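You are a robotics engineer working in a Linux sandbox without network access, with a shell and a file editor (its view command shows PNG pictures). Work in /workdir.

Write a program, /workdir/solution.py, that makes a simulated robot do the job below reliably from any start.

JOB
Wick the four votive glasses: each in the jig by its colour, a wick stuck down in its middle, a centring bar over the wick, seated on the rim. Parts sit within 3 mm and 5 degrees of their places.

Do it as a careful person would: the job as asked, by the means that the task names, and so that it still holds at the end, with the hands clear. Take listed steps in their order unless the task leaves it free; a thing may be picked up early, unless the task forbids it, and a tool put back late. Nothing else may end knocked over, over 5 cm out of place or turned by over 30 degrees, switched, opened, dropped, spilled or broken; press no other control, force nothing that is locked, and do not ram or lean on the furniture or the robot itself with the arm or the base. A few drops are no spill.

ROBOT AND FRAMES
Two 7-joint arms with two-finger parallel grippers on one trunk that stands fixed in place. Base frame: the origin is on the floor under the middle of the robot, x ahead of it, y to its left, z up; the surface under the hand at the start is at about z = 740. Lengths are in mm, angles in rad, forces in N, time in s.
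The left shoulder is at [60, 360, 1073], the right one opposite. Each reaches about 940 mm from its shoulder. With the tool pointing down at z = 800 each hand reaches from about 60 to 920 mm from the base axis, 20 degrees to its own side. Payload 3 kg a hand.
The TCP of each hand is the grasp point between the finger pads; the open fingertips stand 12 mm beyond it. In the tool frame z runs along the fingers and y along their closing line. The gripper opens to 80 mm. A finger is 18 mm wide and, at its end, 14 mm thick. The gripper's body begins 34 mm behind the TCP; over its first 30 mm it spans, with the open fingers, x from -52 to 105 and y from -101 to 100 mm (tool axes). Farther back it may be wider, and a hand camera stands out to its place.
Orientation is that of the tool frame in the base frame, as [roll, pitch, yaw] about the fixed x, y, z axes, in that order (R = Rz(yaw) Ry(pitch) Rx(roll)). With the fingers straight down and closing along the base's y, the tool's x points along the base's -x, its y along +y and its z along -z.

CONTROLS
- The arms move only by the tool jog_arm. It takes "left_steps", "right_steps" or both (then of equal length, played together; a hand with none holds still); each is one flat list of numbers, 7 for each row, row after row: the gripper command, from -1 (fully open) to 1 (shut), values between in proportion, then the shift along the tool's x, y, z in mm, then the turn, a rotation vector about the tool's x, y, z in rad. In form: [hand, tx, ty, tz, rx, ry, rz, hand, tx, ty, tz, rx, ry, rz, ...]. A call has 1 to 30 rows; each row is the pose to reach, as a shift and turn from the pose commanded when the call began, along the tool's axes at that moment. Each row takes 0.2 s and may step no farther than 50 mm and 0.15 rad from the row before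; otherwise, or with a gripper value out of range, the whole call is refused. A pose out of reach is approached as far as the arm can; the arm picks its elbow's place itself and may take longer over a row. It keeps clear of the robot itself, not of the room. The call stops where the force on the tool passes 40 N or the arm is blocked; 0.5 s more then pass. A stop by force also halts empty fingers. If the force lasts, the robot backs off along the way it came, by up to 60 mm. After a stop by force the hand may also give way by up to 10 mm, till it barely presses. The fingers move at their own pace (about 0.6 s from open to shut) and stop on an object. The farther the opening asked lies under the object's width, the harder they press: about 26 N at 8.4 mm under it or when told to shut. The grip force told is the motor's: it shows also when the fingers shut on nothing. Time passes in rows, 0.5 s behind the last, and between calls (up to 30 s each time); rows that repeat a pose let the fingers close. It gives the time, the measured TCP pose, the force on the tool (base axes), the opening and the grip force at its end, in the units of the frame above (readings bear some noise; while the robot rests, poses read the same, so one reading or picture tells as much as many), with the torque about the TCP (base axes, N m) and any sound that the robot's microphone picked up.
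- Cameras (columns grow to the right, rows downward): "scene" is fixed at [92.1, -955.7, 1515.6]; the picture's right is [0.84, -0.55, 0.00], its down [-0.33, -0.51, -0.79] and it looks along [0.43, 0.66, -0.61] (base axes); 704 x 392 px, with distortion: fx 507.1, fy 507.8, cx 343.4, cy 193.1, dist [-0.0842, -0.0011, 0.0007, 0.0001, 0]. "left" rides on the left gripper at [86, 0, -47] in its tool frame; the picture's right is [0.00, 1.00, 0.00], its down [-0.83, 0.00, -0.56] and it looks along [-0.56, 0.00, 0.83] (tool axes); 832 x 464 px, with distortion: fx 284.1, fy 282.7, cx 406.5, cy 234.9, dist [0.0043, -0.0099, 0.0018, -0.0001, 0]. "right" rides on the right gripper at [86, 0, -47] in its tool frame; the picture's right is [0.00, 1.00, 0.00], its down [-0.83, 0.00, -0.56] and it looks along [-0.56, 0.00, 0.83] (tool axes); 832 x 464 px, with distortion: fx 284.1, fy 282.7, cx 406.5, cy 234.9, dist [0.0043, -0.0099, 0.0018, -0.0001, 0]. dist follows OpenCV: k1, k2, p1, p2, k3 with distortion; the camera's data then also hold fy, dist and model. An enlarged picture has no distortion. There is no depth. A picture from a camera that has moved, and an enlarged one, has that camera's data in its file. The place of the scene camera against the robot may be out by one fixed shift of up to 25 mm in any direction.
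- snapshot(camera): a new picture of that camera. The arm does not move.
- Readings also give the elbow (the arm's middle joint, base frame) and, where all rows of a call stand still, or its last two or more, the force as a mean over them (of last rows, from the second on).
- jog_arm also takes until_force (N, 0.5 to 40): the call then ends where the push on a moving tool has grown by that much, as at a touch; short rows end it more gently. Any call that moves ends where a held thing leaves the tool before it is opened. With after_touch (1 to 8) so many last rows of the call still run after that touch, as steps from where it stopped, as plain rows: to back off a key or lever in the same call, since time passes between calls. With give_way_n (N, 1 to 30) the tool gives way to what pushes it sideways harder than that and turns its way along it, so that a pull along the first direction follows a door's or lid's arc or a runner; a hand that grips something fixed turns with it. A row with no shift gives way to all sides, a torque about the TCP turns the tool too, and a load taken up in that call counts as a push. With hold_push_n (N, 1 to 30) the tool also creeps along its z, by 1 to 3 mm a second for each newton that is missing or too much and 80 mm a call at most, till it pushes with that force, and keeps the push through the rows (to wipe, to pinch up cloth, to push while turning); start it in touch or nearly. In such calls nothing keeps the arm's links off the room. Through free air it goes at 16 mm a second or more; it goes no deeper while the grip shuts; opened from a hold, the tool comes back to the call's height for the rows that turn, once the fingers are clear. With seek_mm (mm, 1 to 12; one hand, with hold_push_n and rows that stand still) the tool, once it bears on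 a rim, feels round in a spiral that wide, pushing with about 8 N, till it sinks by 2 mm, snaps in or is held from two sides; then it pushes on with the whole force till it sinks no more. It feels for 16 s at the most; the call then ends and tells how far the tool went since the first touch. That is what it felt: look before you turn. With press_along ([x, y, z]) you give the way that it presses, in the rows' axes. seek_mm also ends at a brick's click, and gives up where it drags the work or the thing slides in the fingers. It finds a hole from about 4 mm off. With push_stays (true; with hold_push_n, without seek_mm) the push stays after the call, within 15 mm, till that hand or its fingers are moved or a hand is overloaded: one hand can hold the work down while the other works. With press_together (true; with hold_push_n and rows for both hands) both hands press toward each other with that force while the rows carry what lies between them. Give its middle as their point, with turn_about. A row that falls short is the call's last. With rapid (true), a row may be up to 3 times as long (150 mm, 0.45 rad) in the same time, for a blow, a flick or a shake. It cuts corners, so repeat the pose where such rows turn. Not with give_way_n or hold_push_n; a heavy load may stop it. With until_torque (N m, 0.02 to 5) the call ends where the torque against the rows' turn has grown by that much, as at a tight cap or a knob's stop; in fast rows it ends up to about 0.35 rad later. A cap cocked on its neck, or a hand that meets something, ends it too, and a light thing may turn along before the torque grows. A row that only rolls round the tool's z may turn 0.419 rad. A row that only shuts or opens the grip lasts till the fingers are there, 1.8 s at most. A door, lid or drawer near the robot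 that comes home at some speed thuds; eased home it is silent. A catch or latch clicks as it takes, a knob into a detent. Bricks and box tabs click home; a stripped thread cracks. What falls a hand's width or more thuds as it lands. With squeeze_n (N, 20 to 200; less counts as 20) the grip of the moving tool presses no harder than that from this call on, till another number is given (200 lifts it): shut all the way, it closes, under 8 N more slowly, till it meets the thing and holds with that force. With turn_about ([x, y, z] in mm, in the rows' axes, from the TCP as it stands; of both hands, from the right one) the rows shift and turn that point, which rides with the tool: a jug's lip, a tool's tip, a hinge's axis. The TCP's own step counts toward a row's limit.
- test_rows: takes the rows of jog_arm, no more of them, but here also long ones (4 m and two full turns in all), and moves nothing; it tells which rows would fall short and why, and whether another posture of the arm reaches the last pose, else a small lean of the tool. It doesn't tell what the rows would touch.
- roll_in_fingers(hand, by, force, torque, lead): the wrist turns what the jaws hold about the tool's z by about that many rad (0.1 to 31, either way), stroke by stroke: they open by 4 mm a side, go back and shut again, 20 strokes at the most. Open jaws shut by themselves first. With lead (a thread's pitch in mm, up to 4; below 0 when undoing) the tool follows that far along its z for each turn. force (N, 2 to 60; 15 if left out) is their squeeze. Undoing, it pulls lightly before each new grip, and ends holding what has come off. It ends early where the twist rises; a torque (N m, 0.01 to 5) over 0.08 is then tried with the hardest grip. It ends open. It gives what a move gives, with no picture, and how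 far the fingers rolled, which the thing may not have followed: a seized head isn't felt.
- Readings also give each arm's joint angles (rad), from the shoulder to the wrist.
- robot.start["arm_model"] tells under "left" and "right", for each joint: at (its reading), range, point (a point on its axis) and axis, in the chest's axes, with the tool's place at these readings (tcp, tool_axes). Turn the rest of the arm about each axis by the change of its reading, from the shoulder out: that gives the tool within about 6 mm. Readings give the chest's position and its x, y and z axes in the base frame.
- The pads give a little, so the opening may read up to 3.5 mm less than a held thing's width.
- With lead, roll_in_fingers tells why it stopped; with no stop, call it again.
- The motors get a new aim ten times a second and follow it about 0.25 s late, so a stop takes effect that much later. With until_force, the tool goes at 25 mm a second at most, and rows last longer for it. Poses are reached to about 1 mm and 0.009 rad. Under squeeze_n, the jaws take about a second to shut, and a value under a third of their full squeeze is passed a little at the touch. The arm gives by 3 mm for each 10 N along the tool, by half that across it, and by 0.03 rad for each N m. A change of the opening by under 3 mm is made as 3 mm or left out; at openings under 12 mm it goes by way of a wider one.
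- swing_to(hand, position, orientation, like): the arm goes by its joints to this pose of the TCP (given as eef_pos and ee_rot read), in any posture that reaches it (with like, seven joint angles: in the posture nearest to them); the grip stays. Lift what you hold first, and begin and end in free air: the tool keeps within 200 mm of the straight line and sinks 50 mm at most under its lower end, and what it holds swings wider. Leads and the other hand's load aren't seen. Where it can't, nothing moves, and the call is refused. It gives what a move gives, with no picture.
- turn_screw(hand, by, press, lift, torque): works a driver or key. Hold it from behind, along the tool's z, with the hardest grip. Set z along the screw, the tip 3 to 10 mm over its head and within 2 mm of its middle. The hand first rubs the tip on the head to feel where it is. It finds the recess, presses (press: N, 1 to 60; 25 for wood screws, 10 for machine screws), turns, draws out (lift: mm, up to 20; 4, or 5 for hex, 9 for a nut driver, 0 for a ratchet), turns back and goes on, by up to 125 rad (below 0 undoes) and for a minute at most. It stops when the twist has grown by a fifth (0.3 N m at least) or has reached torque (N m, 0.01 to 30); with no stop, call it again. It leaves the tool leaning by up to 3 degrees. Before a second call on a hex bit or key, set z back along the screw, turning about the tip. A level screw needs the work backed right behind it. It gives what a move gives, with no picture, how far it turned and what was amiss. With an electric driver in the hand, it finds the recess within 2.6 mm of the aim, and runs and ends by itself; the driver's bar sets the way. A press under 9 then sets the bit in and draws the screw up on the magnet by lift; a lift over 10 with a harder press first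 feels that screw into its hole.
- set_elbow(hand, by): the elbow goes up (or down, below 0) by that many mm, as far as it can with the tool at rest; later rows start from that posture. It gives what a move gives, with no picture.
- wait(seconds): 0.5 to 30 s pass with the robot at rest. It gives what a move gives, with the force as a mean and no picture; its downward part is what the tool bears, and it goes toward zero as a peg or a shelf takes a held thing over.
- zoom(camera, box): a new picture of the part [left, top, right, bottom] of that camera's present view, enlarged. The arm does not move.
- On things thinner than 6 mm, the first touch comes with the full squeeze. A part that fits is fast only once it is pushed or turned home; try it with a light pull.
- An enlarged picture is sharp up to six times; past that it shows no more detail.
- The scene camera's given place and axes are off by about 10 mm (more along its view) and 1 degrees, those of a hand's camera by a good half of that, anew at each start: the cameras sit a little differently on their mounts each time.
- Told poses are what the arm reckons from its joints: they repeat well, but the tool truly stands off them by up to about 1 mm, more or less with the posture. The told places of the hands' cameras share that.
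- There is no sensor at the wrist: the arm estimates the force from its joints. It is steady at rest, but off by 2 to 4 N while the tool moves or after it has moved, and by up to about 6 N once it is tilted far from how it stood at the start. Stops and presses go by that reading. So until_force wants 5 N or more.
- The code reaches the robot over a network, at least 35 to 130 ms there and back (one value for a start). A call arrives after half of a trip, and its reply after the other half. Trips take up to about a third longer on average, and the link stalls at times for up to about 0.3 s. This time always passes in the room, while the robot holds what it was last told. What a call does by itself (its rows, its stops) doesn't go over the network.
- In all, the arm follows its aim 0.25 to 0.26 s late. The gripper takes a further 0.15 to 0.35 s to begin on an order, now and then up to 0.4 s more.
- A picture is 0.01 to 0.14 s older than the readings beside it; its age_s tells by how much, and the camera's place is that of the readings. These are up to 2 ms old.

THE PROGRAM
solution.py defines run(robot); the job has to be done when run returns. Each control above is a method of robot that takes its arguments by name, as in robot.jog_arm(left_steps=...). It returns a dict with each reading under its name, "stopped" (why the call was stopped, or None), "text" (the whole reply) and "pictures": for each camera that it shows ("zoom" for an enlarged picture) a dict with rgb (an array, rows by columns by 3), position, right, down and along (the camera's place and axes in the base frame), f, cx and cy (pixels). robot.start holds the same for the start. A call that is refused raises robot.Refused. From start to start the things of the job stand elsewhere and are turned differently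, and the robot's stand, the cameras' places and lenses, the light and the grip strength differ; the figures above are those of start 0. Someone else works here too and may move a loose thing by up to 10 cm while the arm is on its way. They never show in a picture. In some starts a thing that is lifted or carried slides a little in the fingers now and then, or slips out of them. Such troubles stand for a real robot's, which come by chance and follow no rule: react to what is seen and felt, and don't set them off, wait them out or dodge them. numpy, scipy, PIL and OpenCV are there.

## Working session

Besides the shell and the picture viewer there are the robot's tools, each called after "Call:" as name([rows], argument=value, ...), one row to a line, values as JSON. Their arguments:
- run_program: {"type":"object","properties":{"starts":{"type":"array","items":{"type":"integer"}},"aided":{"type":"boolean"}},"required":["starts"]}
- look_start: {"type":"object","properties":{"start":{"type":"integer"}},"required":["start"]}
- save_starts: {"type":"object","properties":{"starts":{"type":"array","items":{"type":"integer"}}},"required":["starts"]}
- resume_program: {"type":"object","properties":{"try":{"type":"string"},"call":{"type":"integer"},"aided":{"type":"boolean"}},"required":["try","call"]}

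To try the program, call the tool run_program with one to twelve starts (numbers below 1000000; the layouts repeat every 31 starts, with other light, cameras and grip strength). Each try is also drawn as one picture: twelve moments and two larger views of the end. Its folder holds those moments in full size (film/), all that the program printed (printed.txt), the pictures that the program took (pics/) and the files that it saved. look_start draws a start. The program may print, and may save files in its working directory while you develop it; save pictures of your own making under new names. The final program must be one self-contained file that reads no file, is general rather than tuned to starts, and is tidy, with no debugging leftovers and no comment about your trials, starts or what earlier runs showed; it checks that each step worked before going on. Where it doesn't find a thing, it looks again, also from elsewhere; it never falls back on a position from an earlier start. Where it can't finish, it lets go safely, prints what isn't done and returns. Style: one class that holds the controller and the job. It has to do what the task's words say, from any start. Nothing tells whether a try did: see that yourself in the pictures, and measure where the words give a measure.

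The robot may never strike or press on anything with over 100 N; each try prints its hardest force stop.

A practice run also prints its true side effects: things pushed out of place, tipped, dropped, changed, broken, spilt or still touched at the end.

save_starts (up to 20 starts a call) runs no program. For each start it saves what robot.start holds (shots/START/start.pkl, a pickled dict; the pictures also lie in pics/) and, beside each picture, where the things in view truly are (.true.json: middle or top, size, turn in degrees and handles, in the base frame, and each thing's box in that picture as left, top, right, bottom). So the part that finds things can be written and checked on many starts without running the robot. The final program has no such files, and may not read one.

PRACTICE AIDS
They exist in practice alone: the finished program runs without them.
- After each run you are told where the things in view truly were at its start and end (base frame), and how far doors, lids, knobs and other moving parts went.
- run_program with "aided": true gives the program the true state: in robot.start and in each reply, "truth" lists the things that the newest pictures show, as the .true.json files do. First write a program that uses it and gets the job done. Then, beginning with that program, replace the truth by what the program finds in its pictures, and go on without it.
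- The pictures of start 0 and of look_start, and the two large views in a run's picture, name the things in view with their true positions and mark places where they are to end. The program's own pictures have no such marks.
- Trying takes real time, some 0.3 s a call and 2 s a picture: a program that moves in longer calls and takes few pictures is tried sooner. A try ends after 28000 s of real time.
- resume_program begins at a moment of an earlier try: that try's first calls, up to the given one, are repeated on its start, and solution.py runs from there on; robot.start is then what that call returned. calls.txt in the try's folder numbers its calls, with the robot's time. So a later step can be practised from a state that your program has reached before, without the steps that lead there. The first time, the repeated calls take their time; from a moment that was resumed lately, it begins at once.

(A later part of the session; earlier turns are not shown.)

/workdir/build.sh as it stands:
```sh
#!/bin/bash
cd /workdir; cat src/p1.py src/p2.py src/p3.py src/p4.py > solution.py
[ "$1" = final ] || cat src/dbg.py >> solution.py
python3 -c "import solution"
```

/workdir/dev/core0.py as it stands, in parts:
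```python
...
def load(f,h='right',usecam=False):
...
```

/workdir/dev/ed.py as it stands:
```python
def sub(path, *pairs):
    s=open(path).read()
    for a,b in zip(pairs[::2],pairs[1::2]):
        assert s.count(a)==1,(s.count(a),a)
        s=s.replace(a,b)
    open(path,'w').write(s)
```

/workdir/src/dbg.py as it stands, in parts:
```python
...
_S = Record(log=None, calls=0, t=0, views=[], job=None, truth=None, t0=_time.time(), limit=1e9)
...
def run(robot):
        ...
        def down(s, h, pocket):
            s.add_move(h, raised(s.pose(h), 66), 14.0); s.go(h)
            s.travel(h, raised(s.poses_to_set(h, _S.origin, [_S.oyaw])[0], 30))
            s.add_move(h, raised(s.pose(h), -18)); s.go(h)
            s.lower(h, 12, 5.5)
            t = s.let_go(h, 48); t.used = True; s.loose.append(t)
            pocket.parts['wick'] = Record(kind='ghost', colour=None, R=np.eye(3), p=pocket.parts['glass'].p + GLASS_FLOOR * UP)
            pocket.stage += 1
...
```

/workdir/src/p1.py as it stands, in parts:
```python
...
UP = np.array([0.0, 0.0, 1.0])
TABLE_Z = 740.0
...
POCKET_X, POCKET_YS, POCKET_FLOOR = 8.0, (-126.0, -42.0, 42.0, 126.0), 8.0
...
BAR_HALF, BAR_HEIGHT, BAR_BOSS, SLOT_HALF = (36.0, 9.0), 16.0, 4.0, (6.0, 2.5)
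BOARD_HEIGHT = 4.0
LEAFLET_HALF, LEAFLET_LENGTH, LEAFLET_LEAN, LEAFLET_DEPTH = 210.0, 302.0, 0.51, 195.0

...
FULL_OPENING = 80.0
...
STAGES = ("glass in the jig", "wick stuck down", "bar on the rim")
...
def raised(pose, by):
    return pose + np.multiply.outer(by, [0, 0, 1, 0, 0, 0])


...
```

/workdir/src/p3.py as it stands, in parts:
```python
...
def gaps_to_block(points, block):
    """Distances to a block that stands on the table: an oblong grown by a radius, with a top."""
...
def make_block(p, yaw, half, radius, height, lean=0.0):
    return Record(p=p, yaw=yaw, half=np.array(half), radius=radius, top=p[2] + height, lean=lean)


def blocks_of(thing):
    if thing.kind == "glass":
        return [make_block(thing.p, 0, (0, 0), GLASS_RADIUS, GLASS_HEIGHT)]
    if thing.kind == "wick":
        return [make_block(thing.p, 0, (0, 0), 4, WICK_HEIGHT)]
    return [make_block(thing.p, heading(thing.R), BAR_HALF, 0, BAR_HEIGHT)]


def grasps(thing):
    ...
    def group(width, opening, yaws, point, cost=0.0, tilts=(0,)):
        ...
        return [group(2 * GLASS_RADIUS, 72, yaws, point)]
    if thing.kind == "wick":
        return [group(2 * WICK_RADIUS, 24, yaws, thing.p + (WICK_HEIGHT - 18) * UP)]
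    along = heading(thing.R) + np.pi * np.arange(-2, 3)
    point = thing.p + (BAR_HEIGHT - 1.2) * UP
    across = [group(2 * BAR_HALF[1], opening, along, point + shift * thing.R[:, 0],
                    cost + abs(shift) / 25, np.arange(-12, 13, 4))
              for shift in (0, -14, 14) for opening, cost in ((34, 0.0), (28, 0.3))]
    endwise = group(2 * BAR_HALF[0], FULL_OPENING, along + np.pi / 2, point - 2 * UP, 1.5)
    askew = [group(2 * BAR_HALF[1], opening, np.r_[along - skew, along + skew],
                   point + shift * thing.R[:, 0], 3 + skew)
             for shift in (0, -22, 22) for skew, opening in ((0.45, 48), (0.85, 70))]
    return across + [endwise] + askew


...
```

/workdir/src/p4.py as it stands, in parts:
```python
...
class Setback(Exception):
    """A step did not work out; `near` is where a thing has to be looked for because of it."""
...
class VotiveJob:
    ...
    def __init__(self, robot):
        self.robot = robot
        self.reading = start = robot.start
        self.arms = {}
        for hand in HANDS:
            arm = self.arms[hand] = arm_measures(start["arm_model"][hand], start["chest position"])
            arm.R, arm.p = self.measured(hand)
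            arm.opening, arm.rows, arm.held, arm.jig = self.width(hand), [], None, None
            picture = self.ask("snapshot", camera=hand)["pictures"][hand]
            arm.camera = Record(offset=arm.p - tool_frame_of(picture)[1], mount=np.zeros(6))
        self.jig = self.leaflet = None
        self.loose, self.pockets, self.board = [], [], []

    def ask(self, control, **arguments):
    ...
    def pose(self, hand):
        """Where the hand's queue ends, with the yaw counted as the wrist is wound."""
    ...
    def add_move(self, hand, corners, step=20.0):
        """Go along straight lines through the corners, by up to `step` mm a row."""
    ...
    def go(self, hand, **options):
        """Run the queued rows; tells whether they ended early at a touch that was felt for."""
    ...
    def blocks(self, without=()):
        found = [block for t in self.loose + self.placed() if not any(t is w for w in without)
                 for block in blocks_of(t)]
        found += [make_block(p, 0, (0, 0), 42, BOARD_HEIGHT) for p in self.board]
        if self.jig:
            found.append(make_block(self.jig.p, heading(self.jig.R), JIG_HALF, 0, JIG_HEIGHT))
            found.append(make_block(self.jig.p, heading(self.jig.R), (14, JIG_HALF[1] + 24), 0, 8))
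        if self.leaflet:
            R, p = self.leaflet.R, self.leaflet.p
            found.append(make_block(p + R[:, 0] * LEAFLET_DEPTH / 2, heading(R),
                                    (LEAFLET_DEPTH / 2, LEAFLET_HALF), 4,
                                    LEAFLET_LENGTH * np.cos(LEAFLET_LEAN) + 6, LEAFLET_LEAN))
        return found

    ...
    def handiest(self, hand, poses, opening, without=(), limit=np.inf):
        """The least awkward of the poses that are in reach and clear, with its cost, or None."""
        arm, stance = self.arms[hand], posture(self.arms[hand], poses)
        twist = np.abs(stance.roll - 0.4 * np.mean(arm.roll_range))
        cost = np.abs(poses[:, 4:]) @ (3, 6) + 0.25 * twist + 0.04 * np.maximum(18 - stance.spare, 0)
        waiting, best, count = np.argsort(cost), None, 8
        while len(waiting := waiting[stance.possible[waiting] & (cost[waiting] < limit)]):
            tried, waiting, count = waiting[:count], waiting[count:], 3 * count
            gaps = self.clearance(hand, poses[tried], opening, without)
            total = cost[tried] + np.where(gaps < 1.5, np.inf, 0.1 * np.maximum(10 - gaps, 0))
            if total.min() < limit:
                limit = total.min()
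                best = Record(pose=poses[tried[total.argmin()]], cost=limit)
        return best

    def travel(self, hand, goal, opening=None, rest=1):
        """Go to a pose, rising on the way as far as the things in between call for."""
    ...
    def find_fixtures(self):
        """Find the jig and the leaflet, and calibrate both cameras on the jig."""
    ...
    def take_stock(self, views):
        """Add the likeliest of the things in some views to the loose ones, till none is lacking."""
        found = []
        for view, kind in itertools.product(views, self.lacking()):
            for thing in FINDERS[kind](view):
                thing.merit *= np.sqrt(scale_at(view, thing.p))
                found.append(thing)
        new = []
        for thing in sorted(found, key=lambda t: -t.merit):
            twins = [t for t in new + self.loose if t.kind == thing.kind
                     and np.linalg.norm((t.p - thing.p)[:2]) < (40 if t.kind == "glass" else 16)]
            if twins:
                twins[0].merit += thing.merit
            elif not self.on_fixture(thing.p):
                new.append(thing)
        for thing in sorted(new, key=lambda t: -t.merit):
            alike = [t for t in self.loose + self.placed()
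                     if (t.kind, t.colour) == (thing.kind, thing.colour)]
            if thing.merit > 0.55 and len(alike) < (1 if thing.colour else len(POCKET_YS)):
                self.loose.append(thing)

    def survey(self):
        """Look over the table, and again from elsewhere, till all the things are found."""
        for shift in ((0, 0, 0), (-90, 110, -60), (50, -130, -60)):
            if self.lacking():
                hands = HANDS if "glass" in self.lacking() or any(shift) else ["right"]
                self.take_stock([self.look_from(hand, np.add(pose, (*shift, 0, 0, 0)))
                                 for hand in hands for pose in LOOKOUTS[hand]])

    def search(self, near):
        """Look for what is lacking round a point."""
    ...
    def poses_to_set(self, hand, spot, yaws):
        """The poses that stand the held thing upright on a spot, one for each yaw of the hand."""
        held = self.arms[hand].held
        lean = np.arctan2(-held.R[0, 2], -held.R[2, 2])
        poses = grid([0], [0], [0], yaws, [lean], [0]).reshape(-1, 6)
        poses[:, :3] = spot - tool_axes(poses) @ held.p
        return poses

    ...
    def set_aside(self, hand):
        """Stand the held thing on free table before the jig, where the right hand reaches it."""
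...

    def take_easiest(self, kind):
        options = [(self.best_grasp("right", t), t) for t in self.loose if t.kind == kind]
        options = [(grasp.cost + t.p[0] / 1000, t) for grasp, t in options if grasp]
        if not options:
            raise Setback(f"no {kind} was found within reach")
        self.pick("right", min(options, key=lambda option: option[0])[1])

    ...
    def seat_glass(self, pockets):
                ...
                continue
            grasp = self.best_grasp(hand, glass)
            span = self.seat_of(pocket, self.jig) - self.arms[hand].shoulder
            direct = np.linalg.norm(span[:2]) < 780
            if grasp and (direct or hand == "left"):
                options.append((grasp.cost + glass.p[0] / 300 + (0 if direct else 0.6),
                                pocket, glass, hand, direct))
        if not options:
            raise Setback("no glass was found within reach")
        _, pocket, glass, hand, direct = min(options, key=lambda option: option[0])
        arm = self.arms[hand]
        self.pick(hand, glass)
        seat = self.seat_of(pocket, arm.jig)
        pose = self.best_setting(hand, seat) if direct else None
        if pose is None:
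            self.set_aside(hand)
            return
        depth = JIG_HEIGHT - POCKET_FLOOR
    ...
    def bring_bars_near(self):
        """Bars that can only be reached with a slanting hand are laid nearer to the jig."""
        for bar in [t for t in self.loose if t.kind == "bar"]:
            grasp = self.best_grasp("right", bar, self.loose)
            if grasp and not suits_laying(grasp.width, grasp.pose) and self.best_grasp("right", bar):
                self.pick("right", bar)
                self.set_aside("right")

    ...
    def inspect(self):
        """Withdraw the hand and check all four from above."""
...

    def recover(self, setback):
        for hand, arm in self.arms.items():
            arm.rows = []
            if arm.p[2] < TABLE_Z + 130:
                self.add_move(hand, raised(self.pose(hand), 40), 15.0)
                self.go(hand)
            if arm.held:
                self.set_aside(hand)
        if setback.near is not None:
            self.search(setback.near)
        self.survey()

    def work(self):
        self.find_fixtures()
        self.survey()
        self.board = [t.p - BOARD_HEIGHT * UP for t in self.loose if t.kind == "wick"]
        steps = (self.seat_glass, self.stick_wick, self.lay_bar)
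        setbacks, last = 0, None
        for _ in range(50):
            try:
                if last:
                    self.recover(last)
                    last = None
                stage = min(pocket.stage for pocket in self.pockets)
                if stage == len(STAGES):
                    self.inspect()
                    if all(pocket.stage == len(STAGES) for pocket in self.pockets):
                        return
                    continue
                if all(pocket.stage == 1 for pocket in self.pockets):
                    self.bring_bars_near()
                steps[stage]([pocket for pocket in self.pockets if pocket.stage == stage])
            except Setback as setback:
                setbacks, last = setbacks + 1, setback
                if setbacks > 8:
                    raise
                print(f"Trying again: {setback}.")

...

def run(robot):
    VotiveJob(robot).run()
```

```bash
cd /workdir; cat > /tmp/e4.py <<'EOF'
import sys; sys.path.insert(0,'dev')
from ed import sub
def between(f,a,b):
    s=open(f).read(); i=s.index(a); j=s.index(b,i) if b else len(s); return s[i:j]
sub('src/p3.py',
'''    endwise = group(2 * BAR_HALF[0], FULL_OPENING, along + np.pi / 2, point - 2 * UP, 1.5)
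''','''    endwise = [group(2 * BAR_HALF[0], FULL_OPENING, along + np.pi / 2,
                     point - 2 * UP + shift * thing.R[:, 1], 1.5 + abs(shift) / 50)
               for shift in (0, -7, 7)]
''','''across + [endwise] + askew''','''across + endwise + askew''')
P='src/p4.py'
sub(P,
'''        cost = np.abs(poses[:, 4:]) @ (3, 6) + 0.25 * twist + 0.04 * np.maximum(18 - stance.spare, 0)
''','''        stretch = np.interp(stance.spare, (2, 6, 18), (1.2, 0.5, 0))
        cost = np.abs(poses[:, 4:]) @ (3, 6) + 0.25 * twist + stretch
''',
'''            if thing.merit > 0.55 and len(alike) < (1 if thing.colour else len(POCKET_YS)):
                self.loose.append(thing)
''','''            if thing.merit > 0.55 and len(alike) < (1 if thing.colour else len(POCKET_YS)):
                self.loose.append(thing)
                if self.board:
                    thing.p[2] = self.board.top if gaps_to_block(thing.p, self.board) <= 0 else TABLE_Z
''',
'''        found += [make_block(p, 0, (0, 0), 42, BOARD_HEIGHT) for p in self.board]
''','''        if self.board:
            found.append(self.board)
''',
'''        self.jig = self.leaflet = None
        self.loose, self.pockets, self.board = [], [], []
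''','''        self.jig = self.leaflet = self.board = None
        self.loose, self.pockets = [], []
''',
'''        self.board = [t.p - BOARD_HEIGHT * UP for t in self.loose if t.kind == "wick"]
''','''        self.board = board_under([t.p for t in self.loose if t.kind == "wick"])
''',
'''    def take_easiest(self, kind):
''','''    def none_in_reach(self, kind):
        """Doubt what was seen of a kind, so that it is looked for afresh."""
        doubted = [t for t in self.loose if t.kind == kind]
        self.loose = [t for t in self.loose if t.kind != kind]
        return Setback(f"no {kind} was found within reach", doubted[0].p if doubted else None)

    def take_easiest(self, kind):
''',
'''            raise Setback(f"no {kind} was found within reach")
''','''            raise self.none_in_reach(kind)
''',
'''            raise Setback("no glass was found within reach")
''','''            raise self.none_in_reach("glass")
''',
between(P,'    def recover(self','def run(robot)'),
'''    def withdraw(self):
        """Lift both hands clear of the work, and put down what they hold."""
        for hand, arm in self.arms.items():
            arm.rows = []
            if arm.p[2] < TABLE_Z + 130:
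                self.add_move(hand, raised(self.pose(hand), 40), 15.0)
                self.go(hand)
            if arm.held:
                self.set_aside(hand)

    def recover(self, setback):
        self.withdraw()
        if setback.near is not None:
            self.search(setback.near)
        self.survey()

    def advance(self):
        """Take the next step: all the glasses first, then the wicks, then the bars."""
        stage = min(pocket.stage for pocket in self.pockets)
        waiting = [pocket for pocket in self.pockets if pocket.stage == stage]
        step = (self.seat_glass, self.stick_wick, self.lay_bar)[stage]
        if step == self.stick_wick and len(waiting) == len(self.pockets):
            self.bring_bars_near()
        step(waiting)
        if self.done():
            self.inspect()

    def done(self):
        return all(pocket.stage == len(STAGES) for pocket in self.pockets)

    def work(self):
        self.find_fixtures()
        self.survey()
        self.board = board_under([t.p for t in self.loose if t.kind == "wick"])
        setbacks, last = [], None
        for _ in range(40):
            try:
                if last:
                    self.recover(last)
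                    last = None
                if self.done():
                    return
                self.advance()
            except Setback as setback:
                last = setback
                setbacks.append(str(setback))
                if setbacks.count(str(setback)) > 3 or len(setbacks) > 10:
                    raise
                print(f"Trying again: {setback}.")
        raise Setback("too many steps had to be repeated")

    def run(self):
        try:
            self.work()
        except Setback as setback:
            print(f"Giving up: {setback}.")
            try:
                self.withdraw()
            except Setback as another:
                print(f"Could not withdraw: {another}.")
        if not self.pockets:
            print("Nothing of the job is done.")
        elif self.done():
            print("All four glasses are wicked.")
        for pocket in self.pockets:
            if pocket.stage < len(STAGES):
                print(f"Not done at the {pocket.colour} pocket: {', '.join(STAGES[pocket.stage:])}.")


''')
sub('src/p3.py',
'''def blocks_of(thing):
''','''def board_under(feet):
    """The block of the board on which the wicks stand in a row."""
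    if len(feet) < 2:
        return None
    middle = np.mean(feet, 0)
    x, y, _ = np.linalg.svd(feet - middle)[2][0]
    return make_block(np.r_[middle[:2], TABLE_Z], np.arctan2(y, x), BOARD_HALF, 0, BOARD_HEIGHT)


def blocks_of(thing):
''')
sub('src/p1.py','''BOARD_HEIGHT = 4.0
''','''BOARD_HALF, BOARD_HEIGHT = (125.0, 35.0), 4.0
''')
sub('src/dbg.py',
between('src/dbg.py','            s.travel(h, raised(s.poses_to_set(h, _S.origin','            pocket.parts[\'wick\']'),
'''            s.set_aside(h); s.loose[-1].used = True
''')
EOF
python3 /tmp/e4.py && ./build.sh; grep -h -o '"name": "release board[^}]*}' shots/*/pics/*.true.json | head -2; python3 - <<'EOF'
import json,glob
for f in sorted(glob.glob('/workdir/shots/*/pics/*.true.json'))[:40]:
    for t in json.load(open(f))['things']:
        if 'board' in t['name']: print({k:v for k,v in t.items() if k in('centre','size','yaw')})
EOF
```

```text
"name": "release board", "centre": [656.0, -448.0, 742.0], "size": [70.0, 220.0, 4.0], "yaw": -73.0, "tilt": 0, "foot_top_z": [740.0, 744.0], "box": [-51, 178, 87, 294]}
"name": "release board", "centre": [656.0, -448.0, 742.0], "size": [70.0, 220.0, 4.0], "yaw": -73.0, "tilt": 0, "foot_top_z": [740.0, 744.0], "box": [102, 47, 267, 229]}
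{'centre': [656.0, -448.0, 742.0], 'size': [70.0, 220.0, 4.0], 'yaw': -73.0}
{'centre': [656.0, -448.0, 742.0], 'size': [70.0, 220.0, 4.0], 'yaw': -73.0}
{'centre': [656.0, -448.0, 742.0], 'size': [70.0, 220.0, 4.0], 'yaw': -73.0}
{'centre': [713.0, -392.0, 742.0], 'size': [70.0, 220.0, 4.0], 'yaw': -76.0}
{'centre': [713.0, -392.0, 742.0], 'size': [70.0, 220.0, 4.0], 'yaw': -76.0}
{'centre': [713.0, -392.0, 742.0], 'size': [70.0, 220.0, 4.0], 'yaw': -76.0}
{'centre': [688.0, -455.0, 742.0], 'size': [70.0, 220.0, 4.0], 'yaw': -65.0}
{'centre': [688.0, -455.0, 742.0], 'size': [70.0, 220.0, 4.0], 'yaw': -65.0}
{'centre': [688.0, -455.0, 742.0], 'size': [70.0, 220.0, 4.0], 'yaw': -65.0}
{'centre': [713.0, -392.0, 742.0], 'size': [70.0, 220.0, 4.0], 'yaw': -76.0}
{'centre': [713.0, -392.0, 742.0], 'size': [70.0, 220.0, 4.0], 'yaw': -76.0}
{'centre': [713.0, -392.0, 742.0], 'size': [70.0, 220.0, 4.0], 'yaw': -76.0}
{'centre': [748.0, -445.0, 742.0], 'size': [70.0, 220.0, 4.0], 'yaw': -93.0}
{'centre': [748.0, -445.0, 742.0], 'size': [70.0, 220.0, 4.0], 'yaw': -93.0}
{'centre': [748.0, -445.0, 742.0], 'size': [70.0, 220.0, 4.0], 'yaw': -93.0}
{'centre': [665.0, -355.0, 742.0], 'size': [70.0, 220.0, 4.0], 'yaw': -101.0}
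{'centre': [665.0, -355.0, 742.0], 'size': [70.0, 220.0, 4.0], 'yaw': -101.0}
{'centre': [665.0, -355.0, 742.0], 'size': [70.0, 220.0, 4.0], 'yaw': -101.0}
{'centre': [614.0, -455.0, 742.0], 'size': [70.0, 220.0, 4.0], 'yaw': -97.0}
{'centre': [614.0, -455.0, 742.0], 'size': [70.0, 220.0, 4.0], 'yaw': -97.0}
{'centre': [614.0, -455.0, 742.0], 'size': [70.0, 220.0, 4.0], 'yaw': -97.0}
{'centre': [641.0, -447.0, 742.0], 'size': [70.0, 220.0, 4.0], 'yaw': -108.0}
{'centre': [641.0, -447.0, 742.0], 'size': [70.0, 220.0, 4.0], 'yaw': -108.0}
{'centre': [641.0, -447.0, 742.0], 'size': [70.0, 220.0, 4.0], 'yaw': -108.0}
{'centre': [699.0, -504.0, 742.0], 'size': [70.0, 220.0, 4.0], 'yaw': -95.0}
{'centre': [699.0, -504.0, 742.0], 'size': [70.0, 220.0, 4.0], 'yaw': -95.0}
{'centre': [699.0, -504.0, 742.0], 'size': [70.0, 220.0, 4.0], 'yaw': -95.0}
{'centre': [733.0, -450.0, 742.0], 'size': [70.0, 220.0, 4.0], 'yaw': -91.0}
{'centre': [733.0, -450.0, 742.0], 'size': [70.0, 220.0, 4.0], 'yaw': -91.0}
{'centre': [733.0, -450.0, 742.0], 'size': [70.0, 220.0, 4.0], 'yaw': -91.0}
{'centre': [692.0, -415.0, 742.0], 'size': [70.0, 220.0, 4.0], 'yaw': -93.0}Traceback (most recent call last):
  File "/tmp/e4.py", line 12, in <module>
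    sub(P,
    ~~~^^^
    '''        cost = np.abs(poses[:, 4:]) @ (3, 6) + 0.25 * twist + 0.04 * np.maximum(18 - stance.spare, 0)
    ^^^^^^^^^^^^^^^^^^^^^^^^^^^^^^^^^^^^^^^^^^^^^^^^^^^^^^^^^^^^^^^^^^^^^^^^^^^^^^^^^^^^^^^^^^^^^^^^^^^^^^^^
    ...<106 lines>...
    
    
    ''')
    ^^^^
  File "/workdir/dev/ed.py", line 4, in sub
    assert s.count(a)==1,(s.count(a),a)
           ^^^^^^^^^^^^^
AssertionError: (0, '    def recover(self, setback):\n        for hand, arm in self.arms.items():\n            arm.rows = []\n            if arm.p[2] < TABLE_Z + 130:\n                self.add_move(hand, raised(self.pose(hand), 40), 15.0)\n                self.go(hand)\n            if arm.held:\n                self.set_aside(hand)\n        if setback.near is not None:\n            self.search(setback.near)\n        self.survey()\n\n    def work(self):\n        self.find_fixtures()\n        self.survey()\n        self.board = [t.p - BOARD_HEIGHT * UP for t in self.loose if t.kind == "wick"]\n        steps = (self.seat_glass, self.stick_wick, self.lay_bar)\n        setbacks, last = 0, None\n        for _ in range(50):\n            try:\n                if last:\n                    self.recover(last)\n                    last = None\n                stage = min(pocket.stage for pocket in self.pockets)\n                if stage == len(STAGES):\n                    self.inspect()\n                    if all(pocket.stage == len(STAGES) for pocket in self.pockets):\n                        return\n                    continue\n                if all(pocket.stage == 1 for pocket in self.pockets):\n                    self.bring_bars_near()\n                steps[stage]([pocket for pocket in self.pockets if pocket.stage == stage])\n            except Setback as setback:\n                setbacks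, last = setbacks + 1, setback\n                if setbacks > 8:\n                    raise\n                print(f"Trying again: {setback}.")\n\n    def run(self):\n        try:\n            self.work()\n        except (Setback, self.robot.Refused) as trouble:\n            print(f"Giving up: {trouble}.")\n        for pocket in self.pockets:\n            if pocket.stage < len(STAGES):\n                print(f"Not done at the {pocket.colour} pocket: {\', \'.join(STAGES[pocket.stage:])}.")\n\n\n')
```

```bash
cd /workdir; python3 - <<'EOF'
s=open('/tmp/e4.py').read()
i=s.index("sub('src/p3.py',"); j=s.index("P='src/p4.py'"); s=s[:i]+s[j:]
i=s.index("'''        self.board = [t.p - BOARD_HEIGHT"); j=s.index("'''    def take_easiest(self, kind):"); s=s[:i]+s[j:]
s=s.replace('(125.0, 35.0)','(110.0, 35.0)')
exec(s)
EOF
./build.sh;  python3 dev/t_plan.py | cut -c1-200
```

```text
5 | glass w54 y-50 l22 t0 0.0s sp24 c10
6 | bar w72 y-21 l22 t0 0.0s sp19 c19
7 | bar w18 y-16 l28 t0 0.0s sp9 c11
8 | bar w18 y78 l0 t-8 0.0s sp14 c20
12 | bar w18 y13 l28 t0 0.0s sp10 c11
14 | bar w18 y83 l0 t-12 0.0s sp12 c20
15 | bar w72 y-1 l25 t0 0.0s sp12 c14
16 | glass w54 y-40 l28 t0 0.0s sp15 c24
19 | bar w18 y-70 l15 t12 0.0s sp6 c20
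24 | bar w72 y-43 l28 t0 0.0s sp10 c10 | bar w18 y56 l0 t-12 0.0s sp20 c20
26 | bar w72 y141 l-38 t0 0.1s sp7 c17
27 | glass w54 y-30 l38 t0 0.0s sp7 c10
29 | bar w18 y-77 l0 t8 0.0s sp15 c20
```

Call:
run_program(starts=[24,336,311,312,313,314,318,319,320,321,323,339], aided=true)

```text
start 24: the program ran to its end; ended at 362 s after 237 calls; force stops 0; side effects: none; picture: runs/019_start24/film.png
truly, at the start (base frame, mm): green votive glass middle [767.0, 32.0, 771.0], turned -55.0 degrees; votive wick middle [604.0, -571.0, 790.0], turned -87.0 degrees; centring bar middle [667.0, -748.0, 748.0], turned 109.0 degrees; pink votive glass middle [633.0, 18.0, 771.0], turned -57.0 degrees; votive wick middle [658.0, -569.0, 790.0], turned -87.0 degrees; centring bar middle [849.0, -569.0, 748.0], turned -124.0 degrees; blue votive glass middle [757.0, 125.0, 771.0], turned -29.0 degrees; votive wick middle [712.0, -566.0, 790.0], turned -87.0 degrees; centring bar middle [735.0, -713.0, 748.0], turned -106.0 degrees; yellow votive glass middle [740.0, -83.0, 771.0], turned 15.0 degrees; votive wick middle [766.0, -564.0, 790.0], turned -87.0 degrees; centring bar middle [816.0, -786.0, 748.0], turned 47.0 degrees
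truly, at the end (base frame, mm): green votive glass middle [721.0, -177.0, 779.0], turned -75.0 degrees; votive wick middle [583.0, -184.0, 786.0], turned -47.0 degrees; centring bar middle [720.0, -262.0, 814.0], turned -180.0 degrees; pink votive glass middle [721.0, -261.0, 779.0], turned -77.0 degrees; votive wick middle [583.0, -283.0, 786.0], turned -57.0 degrees; centring bar middle [720.0, -429.0, 814.0], turned -180.0 degrees; blue votive glass middle [721.0, -345.0, 779.0], turned -59.0 degrees; votive wick middle [522.0, -343.0, 786.0], turned -66.0 degrees; centring bar middle [720.0, -345.0, 814.0], turned -180.0 degrees; yellow votive glass middle [720.0, -429.0, 779.0], turned -15.0 degrees; votive wick middle [503.0, -244.0, 786.0], turned -57.0 degrees; centring bar middle [720.0, -177.0, 814.0], turned 0.0 degrees; release board middle [684.0, -568.0, 742.0], turned -88.0 degrees; leaflet middle [997.0, -204.0, 873.0], turned -100.0 degrees
Trying again: a glass is no longer where it was seen.
All four glasses are wicked.

start 336: the program ran to its end; ended at 371 s after 235 calls; force stops 0; side effects: none; picture: runs/019_start336/film.png
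truly, at the start (base frame, mm): green votive glass middle [720.0, 123.0, 771.0], turned 27.0 degrees; votive wick middle [600.0, -573.0, 790.0], turned -90.0 degrees; centring bar middle [447.0, -584.0, 748.0], turned -5.0 degrees; pink votive glass middle [431.0, -66.0, 771.0], turned -33.0 degrees; votive wick middle [654.0, -573.0, 790.0], turned -90.0 degrees; centring bar middle [632.0, -658.0, 748.0], turned -4.0 degrees; blue votive glass middle [550.0, -36.0, 771.0], turned -80.0 degrees; votive wick middle [708.0, -573.0, 790.0], turned -90.0 degrees; centring bar middle [731.0, -667.0, 748.0], turned -94.0 degrees; yellow votive glass middle [641.0, -4.0, 771.0], turned 3.0 degrees; votive wick middle [762.0, -573.0, 790.0], turned -90.0 degrees; centring bar middle [851.0, -753.0, 748.0], turned 51.0 degrees; leaflet middle [823.0, -307.0, 873.0], turned -91.0 degrees
truly, at the end (base frame, mm): green votive glass middle [621.0, -177.0, 779.0], turned 7.0 degrees; votive wick middle [483.0, -183.0, 786.0], turned -50.0 degrees; centring bar middle [620.0, -345.0, 814.0], turned 180.0 degrees; pink votive glass middle [620.0, -261.0, 779.0], turned -63.0 degrees; votive wick middle [482.0, -284.0, 786.0], turned -61.0 degrees; centring bar middle [621.0, -177.0, 814.0], turned 0.0 degrees; blue votive glass middle [621.0, -345.0, 779.0], turned -99.0 degrees; votive wick middle [483.0, -384.0, 786.0], turned -80.0 degrees; centring bar middle [621.0, -260.0, 814.0], turned -1.0 degrees; yellow votive glass middle [621.0, -429.0, 779.0], turned -17.0 degrees; votive wick middle [483.0, -483.0, 786.0], turned -111.0 degrees; centring bar middle [621.0, -430.0, 814.0], turned -180.0 degrees; leaflet middle [823.0, -307.0, 873.0], turned -91.0 degrees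; release board middle [680.0, -573.0, 742.0], turned -90.0 degrees
Trying again: a glass is no longer where it was seen.
Trying again: the right hand cannot get at a bar.
All four glasses are wicked.

start 311: the program ran to its end; ended at 399 s after 241 calls; force stops 0; side effects: none; picture: runs/019_start311/film.png
truly, at the start (base frame, mm): green votive glass middle [549.0, 232.0, 771.0], turned 51.0 degrees; votive wick middle [579.0, -472.0, 790.0], turned -73.0 degrees; centring bar middle [679.0, -700.0, 748.0], turned 73.0 degrees; pink votive glass middle [525.0, 29.0, 771.0], turned -106.0 degrees; votive wick middle [631.0, -456.0, 790.0], turned -73.0 degrees; centring bar middle [643.0, -613.0, 748.0], turned -57.0 degrees; blue votive glass middle [524.0, 129.0, 771.0], turned 72.0 degrees; votive wick middle [682.0, -440.0, 790.0], turned -73.0 degrees; centring bar middle [820.0, -518.0, 748.0], turned -74.0 degrees; yellow votive glass middle [697.0, 75.0, 771.0], turned 55.0 degrees; votive wick middle [734.0, -425.0, 790.0], turned -73.0 degrees; centring bar middle [764.0, -648.0, 748.0], turned 71.0 degrees; leaflet middle [912.0, -118.0, 873.0], turned -103.0 degrees
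truly, at the end (base frame, mm): green votive glass middle [621.0, -77.0, 779.0], turned 19.0 degrees; votive wick middle [483.0, -83.0, 786.0], turned -32.0 degrees; centring bar middle [620.0, -162.0, 814.0], turned 0.0 degrees; pink votive glass middle [621.0, -161.0, 779.0], turned -87.0 degrees; votive wick middle [482.0, -183.0, 786.0], turned -41.0 degrees; centring bar middle [621.0, -76.0, 814.0], turned 0.0 degrees; blue votive glass middle [621.0, -245.0, 779.0], turned 21.0 degrees; votive wick middle [482.0, -283.0, 786.0], turned -52.0 degrees; centring bar middle [621.0, -330.0, 814.0], turned 0.0 degrees; yellow votive glass middle [621.0, -329.0, 779.0], turned 25.0 degrees; votive wick middle [482.0, -384.0, 786.0], turned -61.0 degrees; centring bar middle [621.0, -245.0, 814.0], turned 0.0 degrees; release board middle [656.0, -448.0, 742.0], turned -73.0 degrees; leaflet middle [912.0, -118.0, 873.0], turned -103.0 degrees
Trying again: the pink glass did not go into its pocket.
All four glasses are wicked.

start 312: the program ran to its end; ended at 307 s after 204 calls; force stops 0; side effects: none; picture: runs/019_start312/film.png
truly, at the start (base frame, mm): green votive glass middle [775.0, 129.0, 771.0], turned -122.0 degrees; votive wick middle [501.0, -450.0, 790.0], turned -119.0 degrees; centring bar middle [445.0, -645.0, 748.0], turned -92.0 degrees; pink votive glass middle [508.0, -106.0, 771.0], turned 47.0 degrees; votive wick middle [548.0, -476.0, 790.0], turned -119.0 degrees; centring bar middle [628.0, -637.0, 748.0], turned -12.0 degrees; blue votive glass middle [524.0, 2.0, 771.0], turned 166.0 degrees; votive wick middle [596.0, -503.0, 790.0], turned -119.0 degrees; centring bar middle [707.0, -647.0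, 748.0], turned -92.0 degrees; yellow votive glass middle [756.0, -54.0, 771.0], turned 69.0 degrees; votive wick middle [643.0, -529.0, 790.0], turned -119.0 degrees; centring bar middle [790.0, -563.0, 748.0], turned -166.0 degrees; release board middle [571.0, -489.0, 742.0], turned -119.0 degrees
truly, at the end (base frame, mm): green votive glass middle [621.0, -127.0, 779.0], turned -141.0 degrees; votive wick middle [483.0, -135.0, 786.0], turned -78.0 degrees; centring bar middle [620.0, -211.0, 814.0], turned -1.0 degrees; pink votive glass middle [621.0, -211.0, 779.0], turned 27.0 degrees; votive wick middle [482.0, -234.0, 786.0], turned -87.0 degrees; centring bar middle [620.0, -127.0, 814.0], turned -1.0 degrees; blue votive glass middle [621.0, -295.0, 779.0], turned 136.0 degrees; votive wick middle [443.0, -314.0, 786.0], turned -47.0 degrees; centring bar middle [621.0, -379.0, 814.0], turned 0.0 degrees; yellow votive glass middle [620.0, -379.0, 779.0], turned 59.0 degrees; votive wick middle [402.0, -534.0, 786.0], turned -127.0 degrees; centring bar middle [621.0, -296.0, 814.0], turned 180.0 degrees; release board middle [571.0, -489.0, 742.0], turned -119.0 degrees; leaflet middle [932.0, -297.0, 873.0], turned -83.0 degrees
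All four glasses are wicked.

start 313: the program ran to its end; ended at 346 s after 229 calls; force stops 0; side effects: none; picture: runs/019_start313/film.png
truly, at the start (base frame, mm): green votive glass middle [652.0, 290.0, 771.0], turned 54.0 degrees; votive wick middle [539.0, -403.0, 790.0], turned -91.0 degrees; centring bar middle [563.0, -485.0, 748.0], turned 151.0 degrees; pink votive glass middle [547.0, 53.0, 771.0], turned -77.0 degrees; votive wick middle [593.0, -403.0, 790.0], turned -91.0 degrees; centring bar middle [615.0, -575.0, 748.0], turned -86.0 degrees; blue votive glass middle [569.0, 196.0, 771.0], turned 178.0 degrees; votive wick middle [647.0, -404.0, 790.0], turned -91.0 degrees; centring bar middle [664.0, -529.0, 748.0], turned 105.0 degrees; yellow votive glass middle [710.0, 166.0, 771.0], turned -66.0 degrees; votive wick middle [701.0, -405.0, 790.0], turned -91.0 degrees; centring bar middle [779.0, -490.0, 748.0], turned -169.0 degrees; release board middle [619.0, -404.0, 742.0], turned -91.0 degrees; leaflet middle [951.0, -94.0, 873.0], turned -92.0 degrees
truly, at the end (base frame, mm): green votive glass middle [670.0, -27.0, 779.0], turned 24.0 degrees; votive wick middle [533.0, -34.0, 786.0], turned -54.0 degrees; centring bar middle [671.0, -27.0, 814.0], turned 179.0 degrees; pink votive glass middle [671.0, -111.0, 779.0], turned -87.0 degrees; votive wick middle [534.0, -134.0, 786.0], turned -64.0 degrees; centring bar middle [671.0, -195.0, 814.0], turned 0.0 degrees; blue votive glass middle [671.0, -195.0, 779.0], turned 138.0 degrees; votive wick middle [533.0, -233.0, 786.0], turned -73.0 degrees; centring bar middle [672.0, -279.0, 814.0], turned 180.0 degrees; yellow votive glass middle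 [671.0, -279.0, 779.0], turned -116.0 degrees; votive wick middle [473.0, -294.0, 786.0], turned -74.0 degrees; centring bar middle [671.0, -111.0, 814.0], turned 179.0 degrees; release board middle [619.0, -404.0, 742.0], turned -91.0 degrees; leaflet middle [951.0, -94.0, 873.0], turned -92.0 degrees
All four glasses are wicked.

start 314: the program ran to its end; ended at 333 s after 217 calls; force stops 0; side effects: none; picture: runs/019_start314/film.png
truly, at the start (base frame, mm): green votive glass middle [705.0, 182.0, 771.0], turned 27.0 degrees; votive wick middle [754.0, -333.0, 790.0], turned -98.0 degrees; centring bar middle [511.0, -403.0, 748.0], turned 114.0 degrees; pink votive glass middle [545.0, 61.0, 771.0], turned -148.0 degrees; votive wick middle [808.0, -340.0, 790.0], turned -98.0 degrees; centring bar middle [603.0, -446.0, 748.0], turned -83.0 degrees; blue votive glass middle [457.0, 200.0, 771.0], turned 112.0 degrees; votive wick middle [861.0, -348.0, 790.0], turned -98.0 degrees; centring bar middle [645.0, -410.0, 748.0], turned -86.0 degrees; yellow votive glass middle [826.0, -7.0, 771.0], turned -165.0 degrees; votive wick middle [914.0, -355.0, 790.0], turned -98.0 degrees; centring bar middle [792.0, -459.0, 748.0], turned -108.0 degrees
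truly, at the end (base frame, mm): green votive glass middle [670.0, -27.0, 779.0], turned 6.0 degrees; votive wick middle [533.0, -34.0, 786.0], turned -67.0 degrees; centring bar middle [671.0, -111.0, 814.0], turned -180.0 degrees; pink votive glass middle [671.0, -112.0, 779.0], turned -158.0 degrees; votive wick middle [534.0, -135.0, 786.0], turned -77.0 degrees; centring bar middle [671.0, -281.0, 814.0], turned -180.0 degrees; blue votive glass middle [671.0, -195.0, 779.0], turned 62.0 degrees; votive wick middle [533.0, -234.0, 786.0], turned -87.0 degrees; centring bar middle [671.0, -195.0, 814.0], turned 180.0 degrees; yellow votive glass middle [671.0, -279.0, 779.0], turned -106.0 degrees; votive wick middle [473.0, -294.0, 786.0], turned -38.0 degrees; centring bar middle [671.0, -27.0, 814.0], turned 180.0 degrees; release board middle [832.0, -344.0, 742.0], turned -98.0 degrees; leaflet middle [972.0, -16.0, 873.0], turned -90.0 degrees
All four glasses are wicked.

start 318: the program ran to its end; ended at 396 s after 254 calls; force stops 0; side effects: none; picture: runs/019_start318/film.png
truly, at the start (base frame, mm): green votive glass middle [734.0, 219.0, 771.0], turned 39.0 degrees; votive wick middle [616.0, -488.0, 790.0], turned -65.0 degrees; centring bar middle [590.0, -671.0, 748.0], turned 115.0 degrees; pink votive glass middle [552.0, -81.0, 771.0], turned -144.0 degrees; votive wick middle [665.0, -466.0, 790.0], turned -65.0 degrees; centring bar middle [699.0, -618.0, 748.0], turned -67.0 degrees; blue votive glass middle [611.0, 211.0, 771.0], turned 54.0 degrees; votive wick middle [714.0, -443.0, 790.0], turned -65.0 degrees; centring bar middle [767.0, -613.0, 748.0], turned -59.0 degrees; yellow votive glass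 middle [808.0, 32.0, 771.0], turned 5.0 degrees; votive wick middle [763.0, -420.0, 790.0], turned -65.0 degrees; centring bar middle [858.0, -507.0, 748.0], turned -102.0 degrees; release board middle [688.0, -455.0, 742.0], turned -65.0 degrees
truly, at the end (base frame, mm): green votive glass middle [721.0, -77.0, 779.0], turned 9.0 degrees; votive wick middle [583.0, -84.0, 786.0], turned -21.0 degrees; centring bar middle [721.0, -77.0, 814.0], turned 180.0 degrees; pink votive glass middle [720.0, -161.0, 779.0], turned -163.0 degrees; votive wick middle [582.0, -184.0, 786.0], turned -32.0 degrees; centring bar middle [721.0, -161.0, 814.0], turned 0.0 degrees; blue votive glass middle [720.0, -245.0, 779.0], turned 52.0 degrees; votive wick middle [583.0, -283.0, 786.0], turned -40.0 degrees; centring bar middle [720.0, -245.0, 814.0], turned 0.0 degrees; yellow votive glass middle [720.0, -329.0, 779.0], turned 5.0 degrees; votive wick middle [562.0, -384.0, 786.0], turned -52.0 degrees; centring bar middle [720.0, -329.0, 814.0], turned 180.0 degrees; release board middle [688.0, -454.0, 742.0], turned -65.0 degrees; leaflet middle [1001.0, -141.0, 873.0], turned -99.0 degrees
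Trying again: a glass is no longer where it was seen.
Trying again: a glass slipped out of the fingers.
All four glasses are wicked.

start 319: the program ran to its end; ended at 374 s after 244 calls; force stops 0; side effects: none; picture: runs/019_start319/film.png
truly, at the start (base frame, mm): green votive glass middle [791.0, 180.0, 771.0], turned 42.0 degrees; votive wick middle [683.0, -428.0, 790.0], turned -84.0 degrees; centring bar middle [585.0, -496.0, 748.0], turned -8.0 degrees; pink votive glass middle [524.0, 149.0, 771.0], turned -156.0 degrees; votive wick middle [737.0, -423.0, 790.0], turned -84.0 degrees; centring bar middle [609.0, -572.0, 748.0], turned -172.0 degrees; blue votive glass middle [688.0, 240.0, 771.0], turned -63.0 degrees; votive wick middle [790.0, -418.0, 790.0], turned -84.0 degrees; centring bar middle [706.0, -518.0, 748.0], turned -100.0 degrees; yellow votive glass middle [659.0, 128.0, 771.0], turned -29.0 degrees; votive wick middle [844.0, -413.0, 790.0], turned -84.0 degrees; centring bar middle [886.0, -509.0, 748.0], turned -174.0 degrees; release board middle [762.0, -421.0, 742.0], turned -84.0 degrees
truly, at the end (base frame, mm): green votive glass middle [671.0, -27.0, 779.0], turned 23.0 degrees; votive wick middle [532.0, -31.0, 786.0], turned -46.0 degrees; centring bar middle [671.0, -112.0, 814.0], turned 0.0 degrees; pink votive glass middle [671.0, -112.0, 779.0], turned -176.0 degrees; votive wick middle [533.0, -132.0, 786.0], turned -56.0 degrees; centring bar middle [669.0, -196.0, 814.0], turned 180.0 degrees; blue votive glass middle [669.0, -196.0, 779.0], turned -114.0 degrees; votive wick middle [532.0, -232.0, 786.0], turned -65.0 degrees; centring bar middle [670.0, -280.0, 814.0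], turned 180.0 degrees; yellow votive glass middle [670.0, -280.0, 779.0], turned -69.0 degrees; votive wick middle [472.0, -293.0, 786.0], turned -65.0 degrees; centring bar middle [672.0, -28.0, 814.0], turned 0.0 degrees; release board middle [762.0, -421.0, 742.0], turned -84.0 degrees; leaflet middle [994.0, -120.0, 873.0], turned -93.0 degrees
All four glasses are wicked.

start 320: the program ran to its end; ended at 346 s after 221 calls; force stops 0; side effects: none; picture: runs/019_start320/film.png
truly, at the start (base frame, mm): green votive glass middle [686.0, 162.0, 771.0], turned 96.0 degrees; votive wick middle [635.0, -412.0, 790.0], turned -76.0 degrees; centring bar middle [470.0, -509.0, 748.0], turned -53.0 degrees; pink votive glass middle [470.0, 113.0, 771.0], turned -157.0 degrees; votive wick middle [687.0, -399.0, 790.0], turned -76.0 degrees; centring bar middle [535.0, -383.0, 748.0], turned -68.0 degrees; blue votive glass middle [491.0, 229.0, 771.0], turned -89.0 degrees; votive wick middle [740.0, -386.0, 790.0], turned -76.0 degrees; centring bar middle [752.0, -558.0, 748.0], turned -105.0 degrees; yellow votive glass middle [723.0, -32.0, 771.0], turned -103.0 degrees; votive wick middle [792.0, -373.0, 790.0], turned -76.0 degrees; centring bar middle [824.0, -520.0, 748.0], turned -5.0 degrees
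truly, at the end (base frame, mm): green votive glass middle [620.0, -27.0, 779.0], turned 86.0 degrees; votive wick middle [483.0, -33.0, 786.0], turned -24.0 degrees; centring bar middle [621.0, -111.0, 814.0], turned -1.0 degrees; pink votive glass middle [621.0, -111.0, 779.0], turned -168.0 degrees; votive wick middle [482.0, -134.0, 786.0], turned -34.0 degrees; centring bar middle [621.0, -195.0, 814.0], turned 0.0 degrees; blue votive glass middle [621.0, -195.0, 779.0], turned -149.0 degrees; votive wick middle [482.0, -234.0, 786.0], turned -68.0 degrees; centring bar middle [621.0, -280.0, 814.0], turned 180.0 degrees; yellow votive glass middle [620.0, -279.0, 779.0], turned -113.0 degrees; votive wick middle [440.0, -315.0, 786.0], turned -68.0 degrees; centring bar middle [620.0, -27.0, 814.0], turned 0.0 degrees; release board middle [713.0, -392.0, 742.0], turned -76.0 degrees; leaflet middle [958.0, -260.0, 873.0], turned -91.0 degrees
Trying again: a wick is no longer where it was seen.
All four glasses are wicked.

start 321: the program ran to its end; ended at 354 s after 234 calls; force stops 0; side effects: none; picture: runs/019_start321/film.png
truly, at the start (base frame, mm): green votive glass middle [674.0, 237.0, 771.0], turned 72.0 degrees; votive wick middle [668.0, -440.0, 790.0], turned -93.0 degrees; centring bar middle [521.0, -487.0, 748.0], turned -73.0 degrees; pink votive glass middle [451.0, 4.0, 771.0], turned 90.0 degrees; votive wick middle [722.0, -443.0, 790.0], turned -93.0 degrees; centring bar middle [647.0, -572.0, 748.0], turned -60.0 degrees; blue votive glass middle [516.0, 251.0, 771.0], turned 46.0 degrees; votive wick middle [776.0, -446.0, 790.0], turned -93.0 degrees; centring bar middle [580.0, -592.0, 748.0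], turned -95.0 degrees; yellow votive glass middle [635.0, 151.0, 771.0], turned 108.0 degrees; votive wick middle [830.0, -450.0, 790.0], turned -93.0 degrees; centring bar middle [717.0, -575.0, 748.0], turned 92.0 degrees; leaflet middle [861.0, -124.0, 873.0], turned -89.0 degrees; release board middle [748.0, -445.0, 742.0], turned -93.0 degrees
truly, at the end (base frame, mm): green votive glass middle [620.0, -27.0, 779.0], turned 52.0 degrees; votive wick middle [483.0, -33.0, 786.0], turned -49.0 degrees; centring bar middle [620.0, -27.0, 814.0], turned 0.0 degrees; pink votive glass middle [621.0, -111.0, 779.0], turned 90.0 degrees; votive wick middle [483.0, -134.0, 786.0], turned -59.0 degrees; centring bar middle [621.0, -111.0, 814.0], turned -1.0 degrees; blue votive glass middle [621.0, -195.0, 779.0], turned -14.0 degrees; votive wick middle [483.0, -234.0, 786.0], turned -78.0 degrees; centring bar middle [621.0, -195.0, 814.0], turned 180.0 degrees; yellow votive glass middle [621.0, -279.0, 779.0], turned 58.0 degrees; votive wick middle [483.0, -334.0, 786.0], turned -98.0 degrees; centring bar middle [621.0, -279.0, 814.0], turned 179.0 degrees; leaflet middle [861.0, -124.0, 873.0], turned -89.0 degrees; release board middle [748.0, -444.0, 742.0], turned -94.0 degrees
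All four glasses are wicked.

start 323: the program ran to its end; ended at 303 s after 205 calls; force stops 0; side effects: none; picture: runs/019_start323/film.png
truly, at the start (base frame, mm): green votive glass middle [763.0, 91.0, 771.0], turned -121.0 degrees; votive wick middle [535.0, -445.0, 790.0], turned -97.0 degrees; centring bar middle [524.0, -680.0, 748.0], turned 31.0 degrees; pink votive glass middle [503.0, 1.0, 771.0], turned 105.0 degrees; votive wick middle [588.0, -452.0, 790.0], turned -97.0 degrees; centring bar middle [602.0, -578.0, 748.0], turned -119.0 degrees; blue votive glass middle [665.0, 103.0, 771.0], turned -144.0 degrees; votive wick middle [642.0, -459.0, 790.0], turned -97.0 degrees; centring bar middle [787.0, -505.0, 748.0], turned -122.0 degrees; yellow votive glass middle [727.0, -14.0, 771.0], turned -113.0 degrees; votive wick middle [696.0, -466.0, 790.0], turned -97.0 degrees; centring bar middle [725.0, -664.0, 748.0], turned 12.0 degrees; release board middle [614.0, -455.0, 742.0], turned -97.0 degrees
truly, at the end (base frame, mm): green votive glass middle [621.0, -77.0, 779.0], turned -141.0 degrees; votive wick middle [483.0, -83.0, 786.0], turned -59.0 degrees; centring bar middle [621.0, -77.0, 814.0], turned 0.0 degrees; pink votive glass middle [621.0, -161.0, 779.0], turned 85.0 degrees; votive wick middle [483.0, -183.0, 786.0], turned -69.0 degrees; centring bar middle [621.0, -245.0, 814.0], turned 180.0 degrees; blue votive glass middle [621.0, -245.0, 779.0], turned -173.0 degrees; votive wick middle [483.0, -283.0, 786.0], turned -79.0 degrees; centring bar middle [622.0, -329.0, 814.0], turned 180.0 degrees; yellow votive glass middle [621.0, -329.0, 779.0], turned -133.0 degrees; votive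 wick middle [443.0, -362.0, 786.0], turned -29.0 degrees; centring bar middle [621.0, -161.0, 814.0], turned 0.0 degrees; release board middle [614.0, -455.0, 742.0], turned -98.0 degrees; leaflet middle [932.0, -190.0, 873.0], turned -83.0 degrees
All four glasses are wicked.

start 339: the program ran to its end; ended at 342 s after 218 calls; force stops 0; side effects: none; picture: runs/019_start339/film.png
truly, at the start (base frame, mm): green votive glass middle [762.0, 144.0, 771.0], turned -155.0 degrees; votive wick middle [630.0, -401.0, 790.0], turned -96.0 degrees; centring bar middle [592.0, -503.0, 748.0], turned 31.0 degrees; pink votive glass middle [498.0, -19.0, 771.0], turned -55.0 degrees; votive wick middle [684.0, -407.0, 790.0], turned -96.0 degrees; centring bar middle [668.0, -566.0, 748.0], turned -69.0 degrees; blue votive glass middle [763.0, 243.0, 771.0], turned -86.0 degrees; votive wick middle [738.0, -412.0, 790.0], turned -96.0 degrees; centring bar middle [859.0, -483.0, 748.0], turned -77.0 degrees; yellow votive glass middle [769.0, 41.0, 771.0], turned 2.0 degrees; votive wick middle [791.0, -418.0, 790.0], turned -96.0 degrees; centring bar middle [780.0, -638.0, 748.0], turned -14.0 degrees; release board middle [710.0, -409.0, 742.0], turned -96.0 degrees
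truly, at the end (base frame, mm): green votive glass middle [671.0, -27.0, 779.0], turned -165.0 degrees; votive wick middle [533.0, -34.0, 786.0], turned -59.0 degrees; centring bar middle [670.0, -26.0, 814.0], turned 0.0 degrees; pink votive glass middle [671.0, -111.0, 779.0], turned -55.0 degrees; votive wick middle [533.0, -133.0, 786.0], turned -69.0 degrees; centring bar middle [671.0, -194.0, 814.0], turned 0.0 degrees; blue votive glass middle [671.0, -195.0, 779.0], turned -136.0 degrees; votive wick middle [533.0, -234.0, 786.0], turned -79.0 degrees; centring bar middle [671.0, -279.0, 814.0], turned 0.0 degrees; yellow votive glass middle [670.0, -280.0, 779.0], turned -38.0 degrees; votive wick middle [533.0, -333.0, 786.0], turned -89.0 degrees; centring bar middle [671.0, -111.0, 814.0], turned 0.0 degrees; release board middle [710.0, -409.0, 742.0], turned -96.0 degrees; leaflet middle [991.0, -165.0, 873.0], turned -84.0 degrees
All four glasses are wicked.
```

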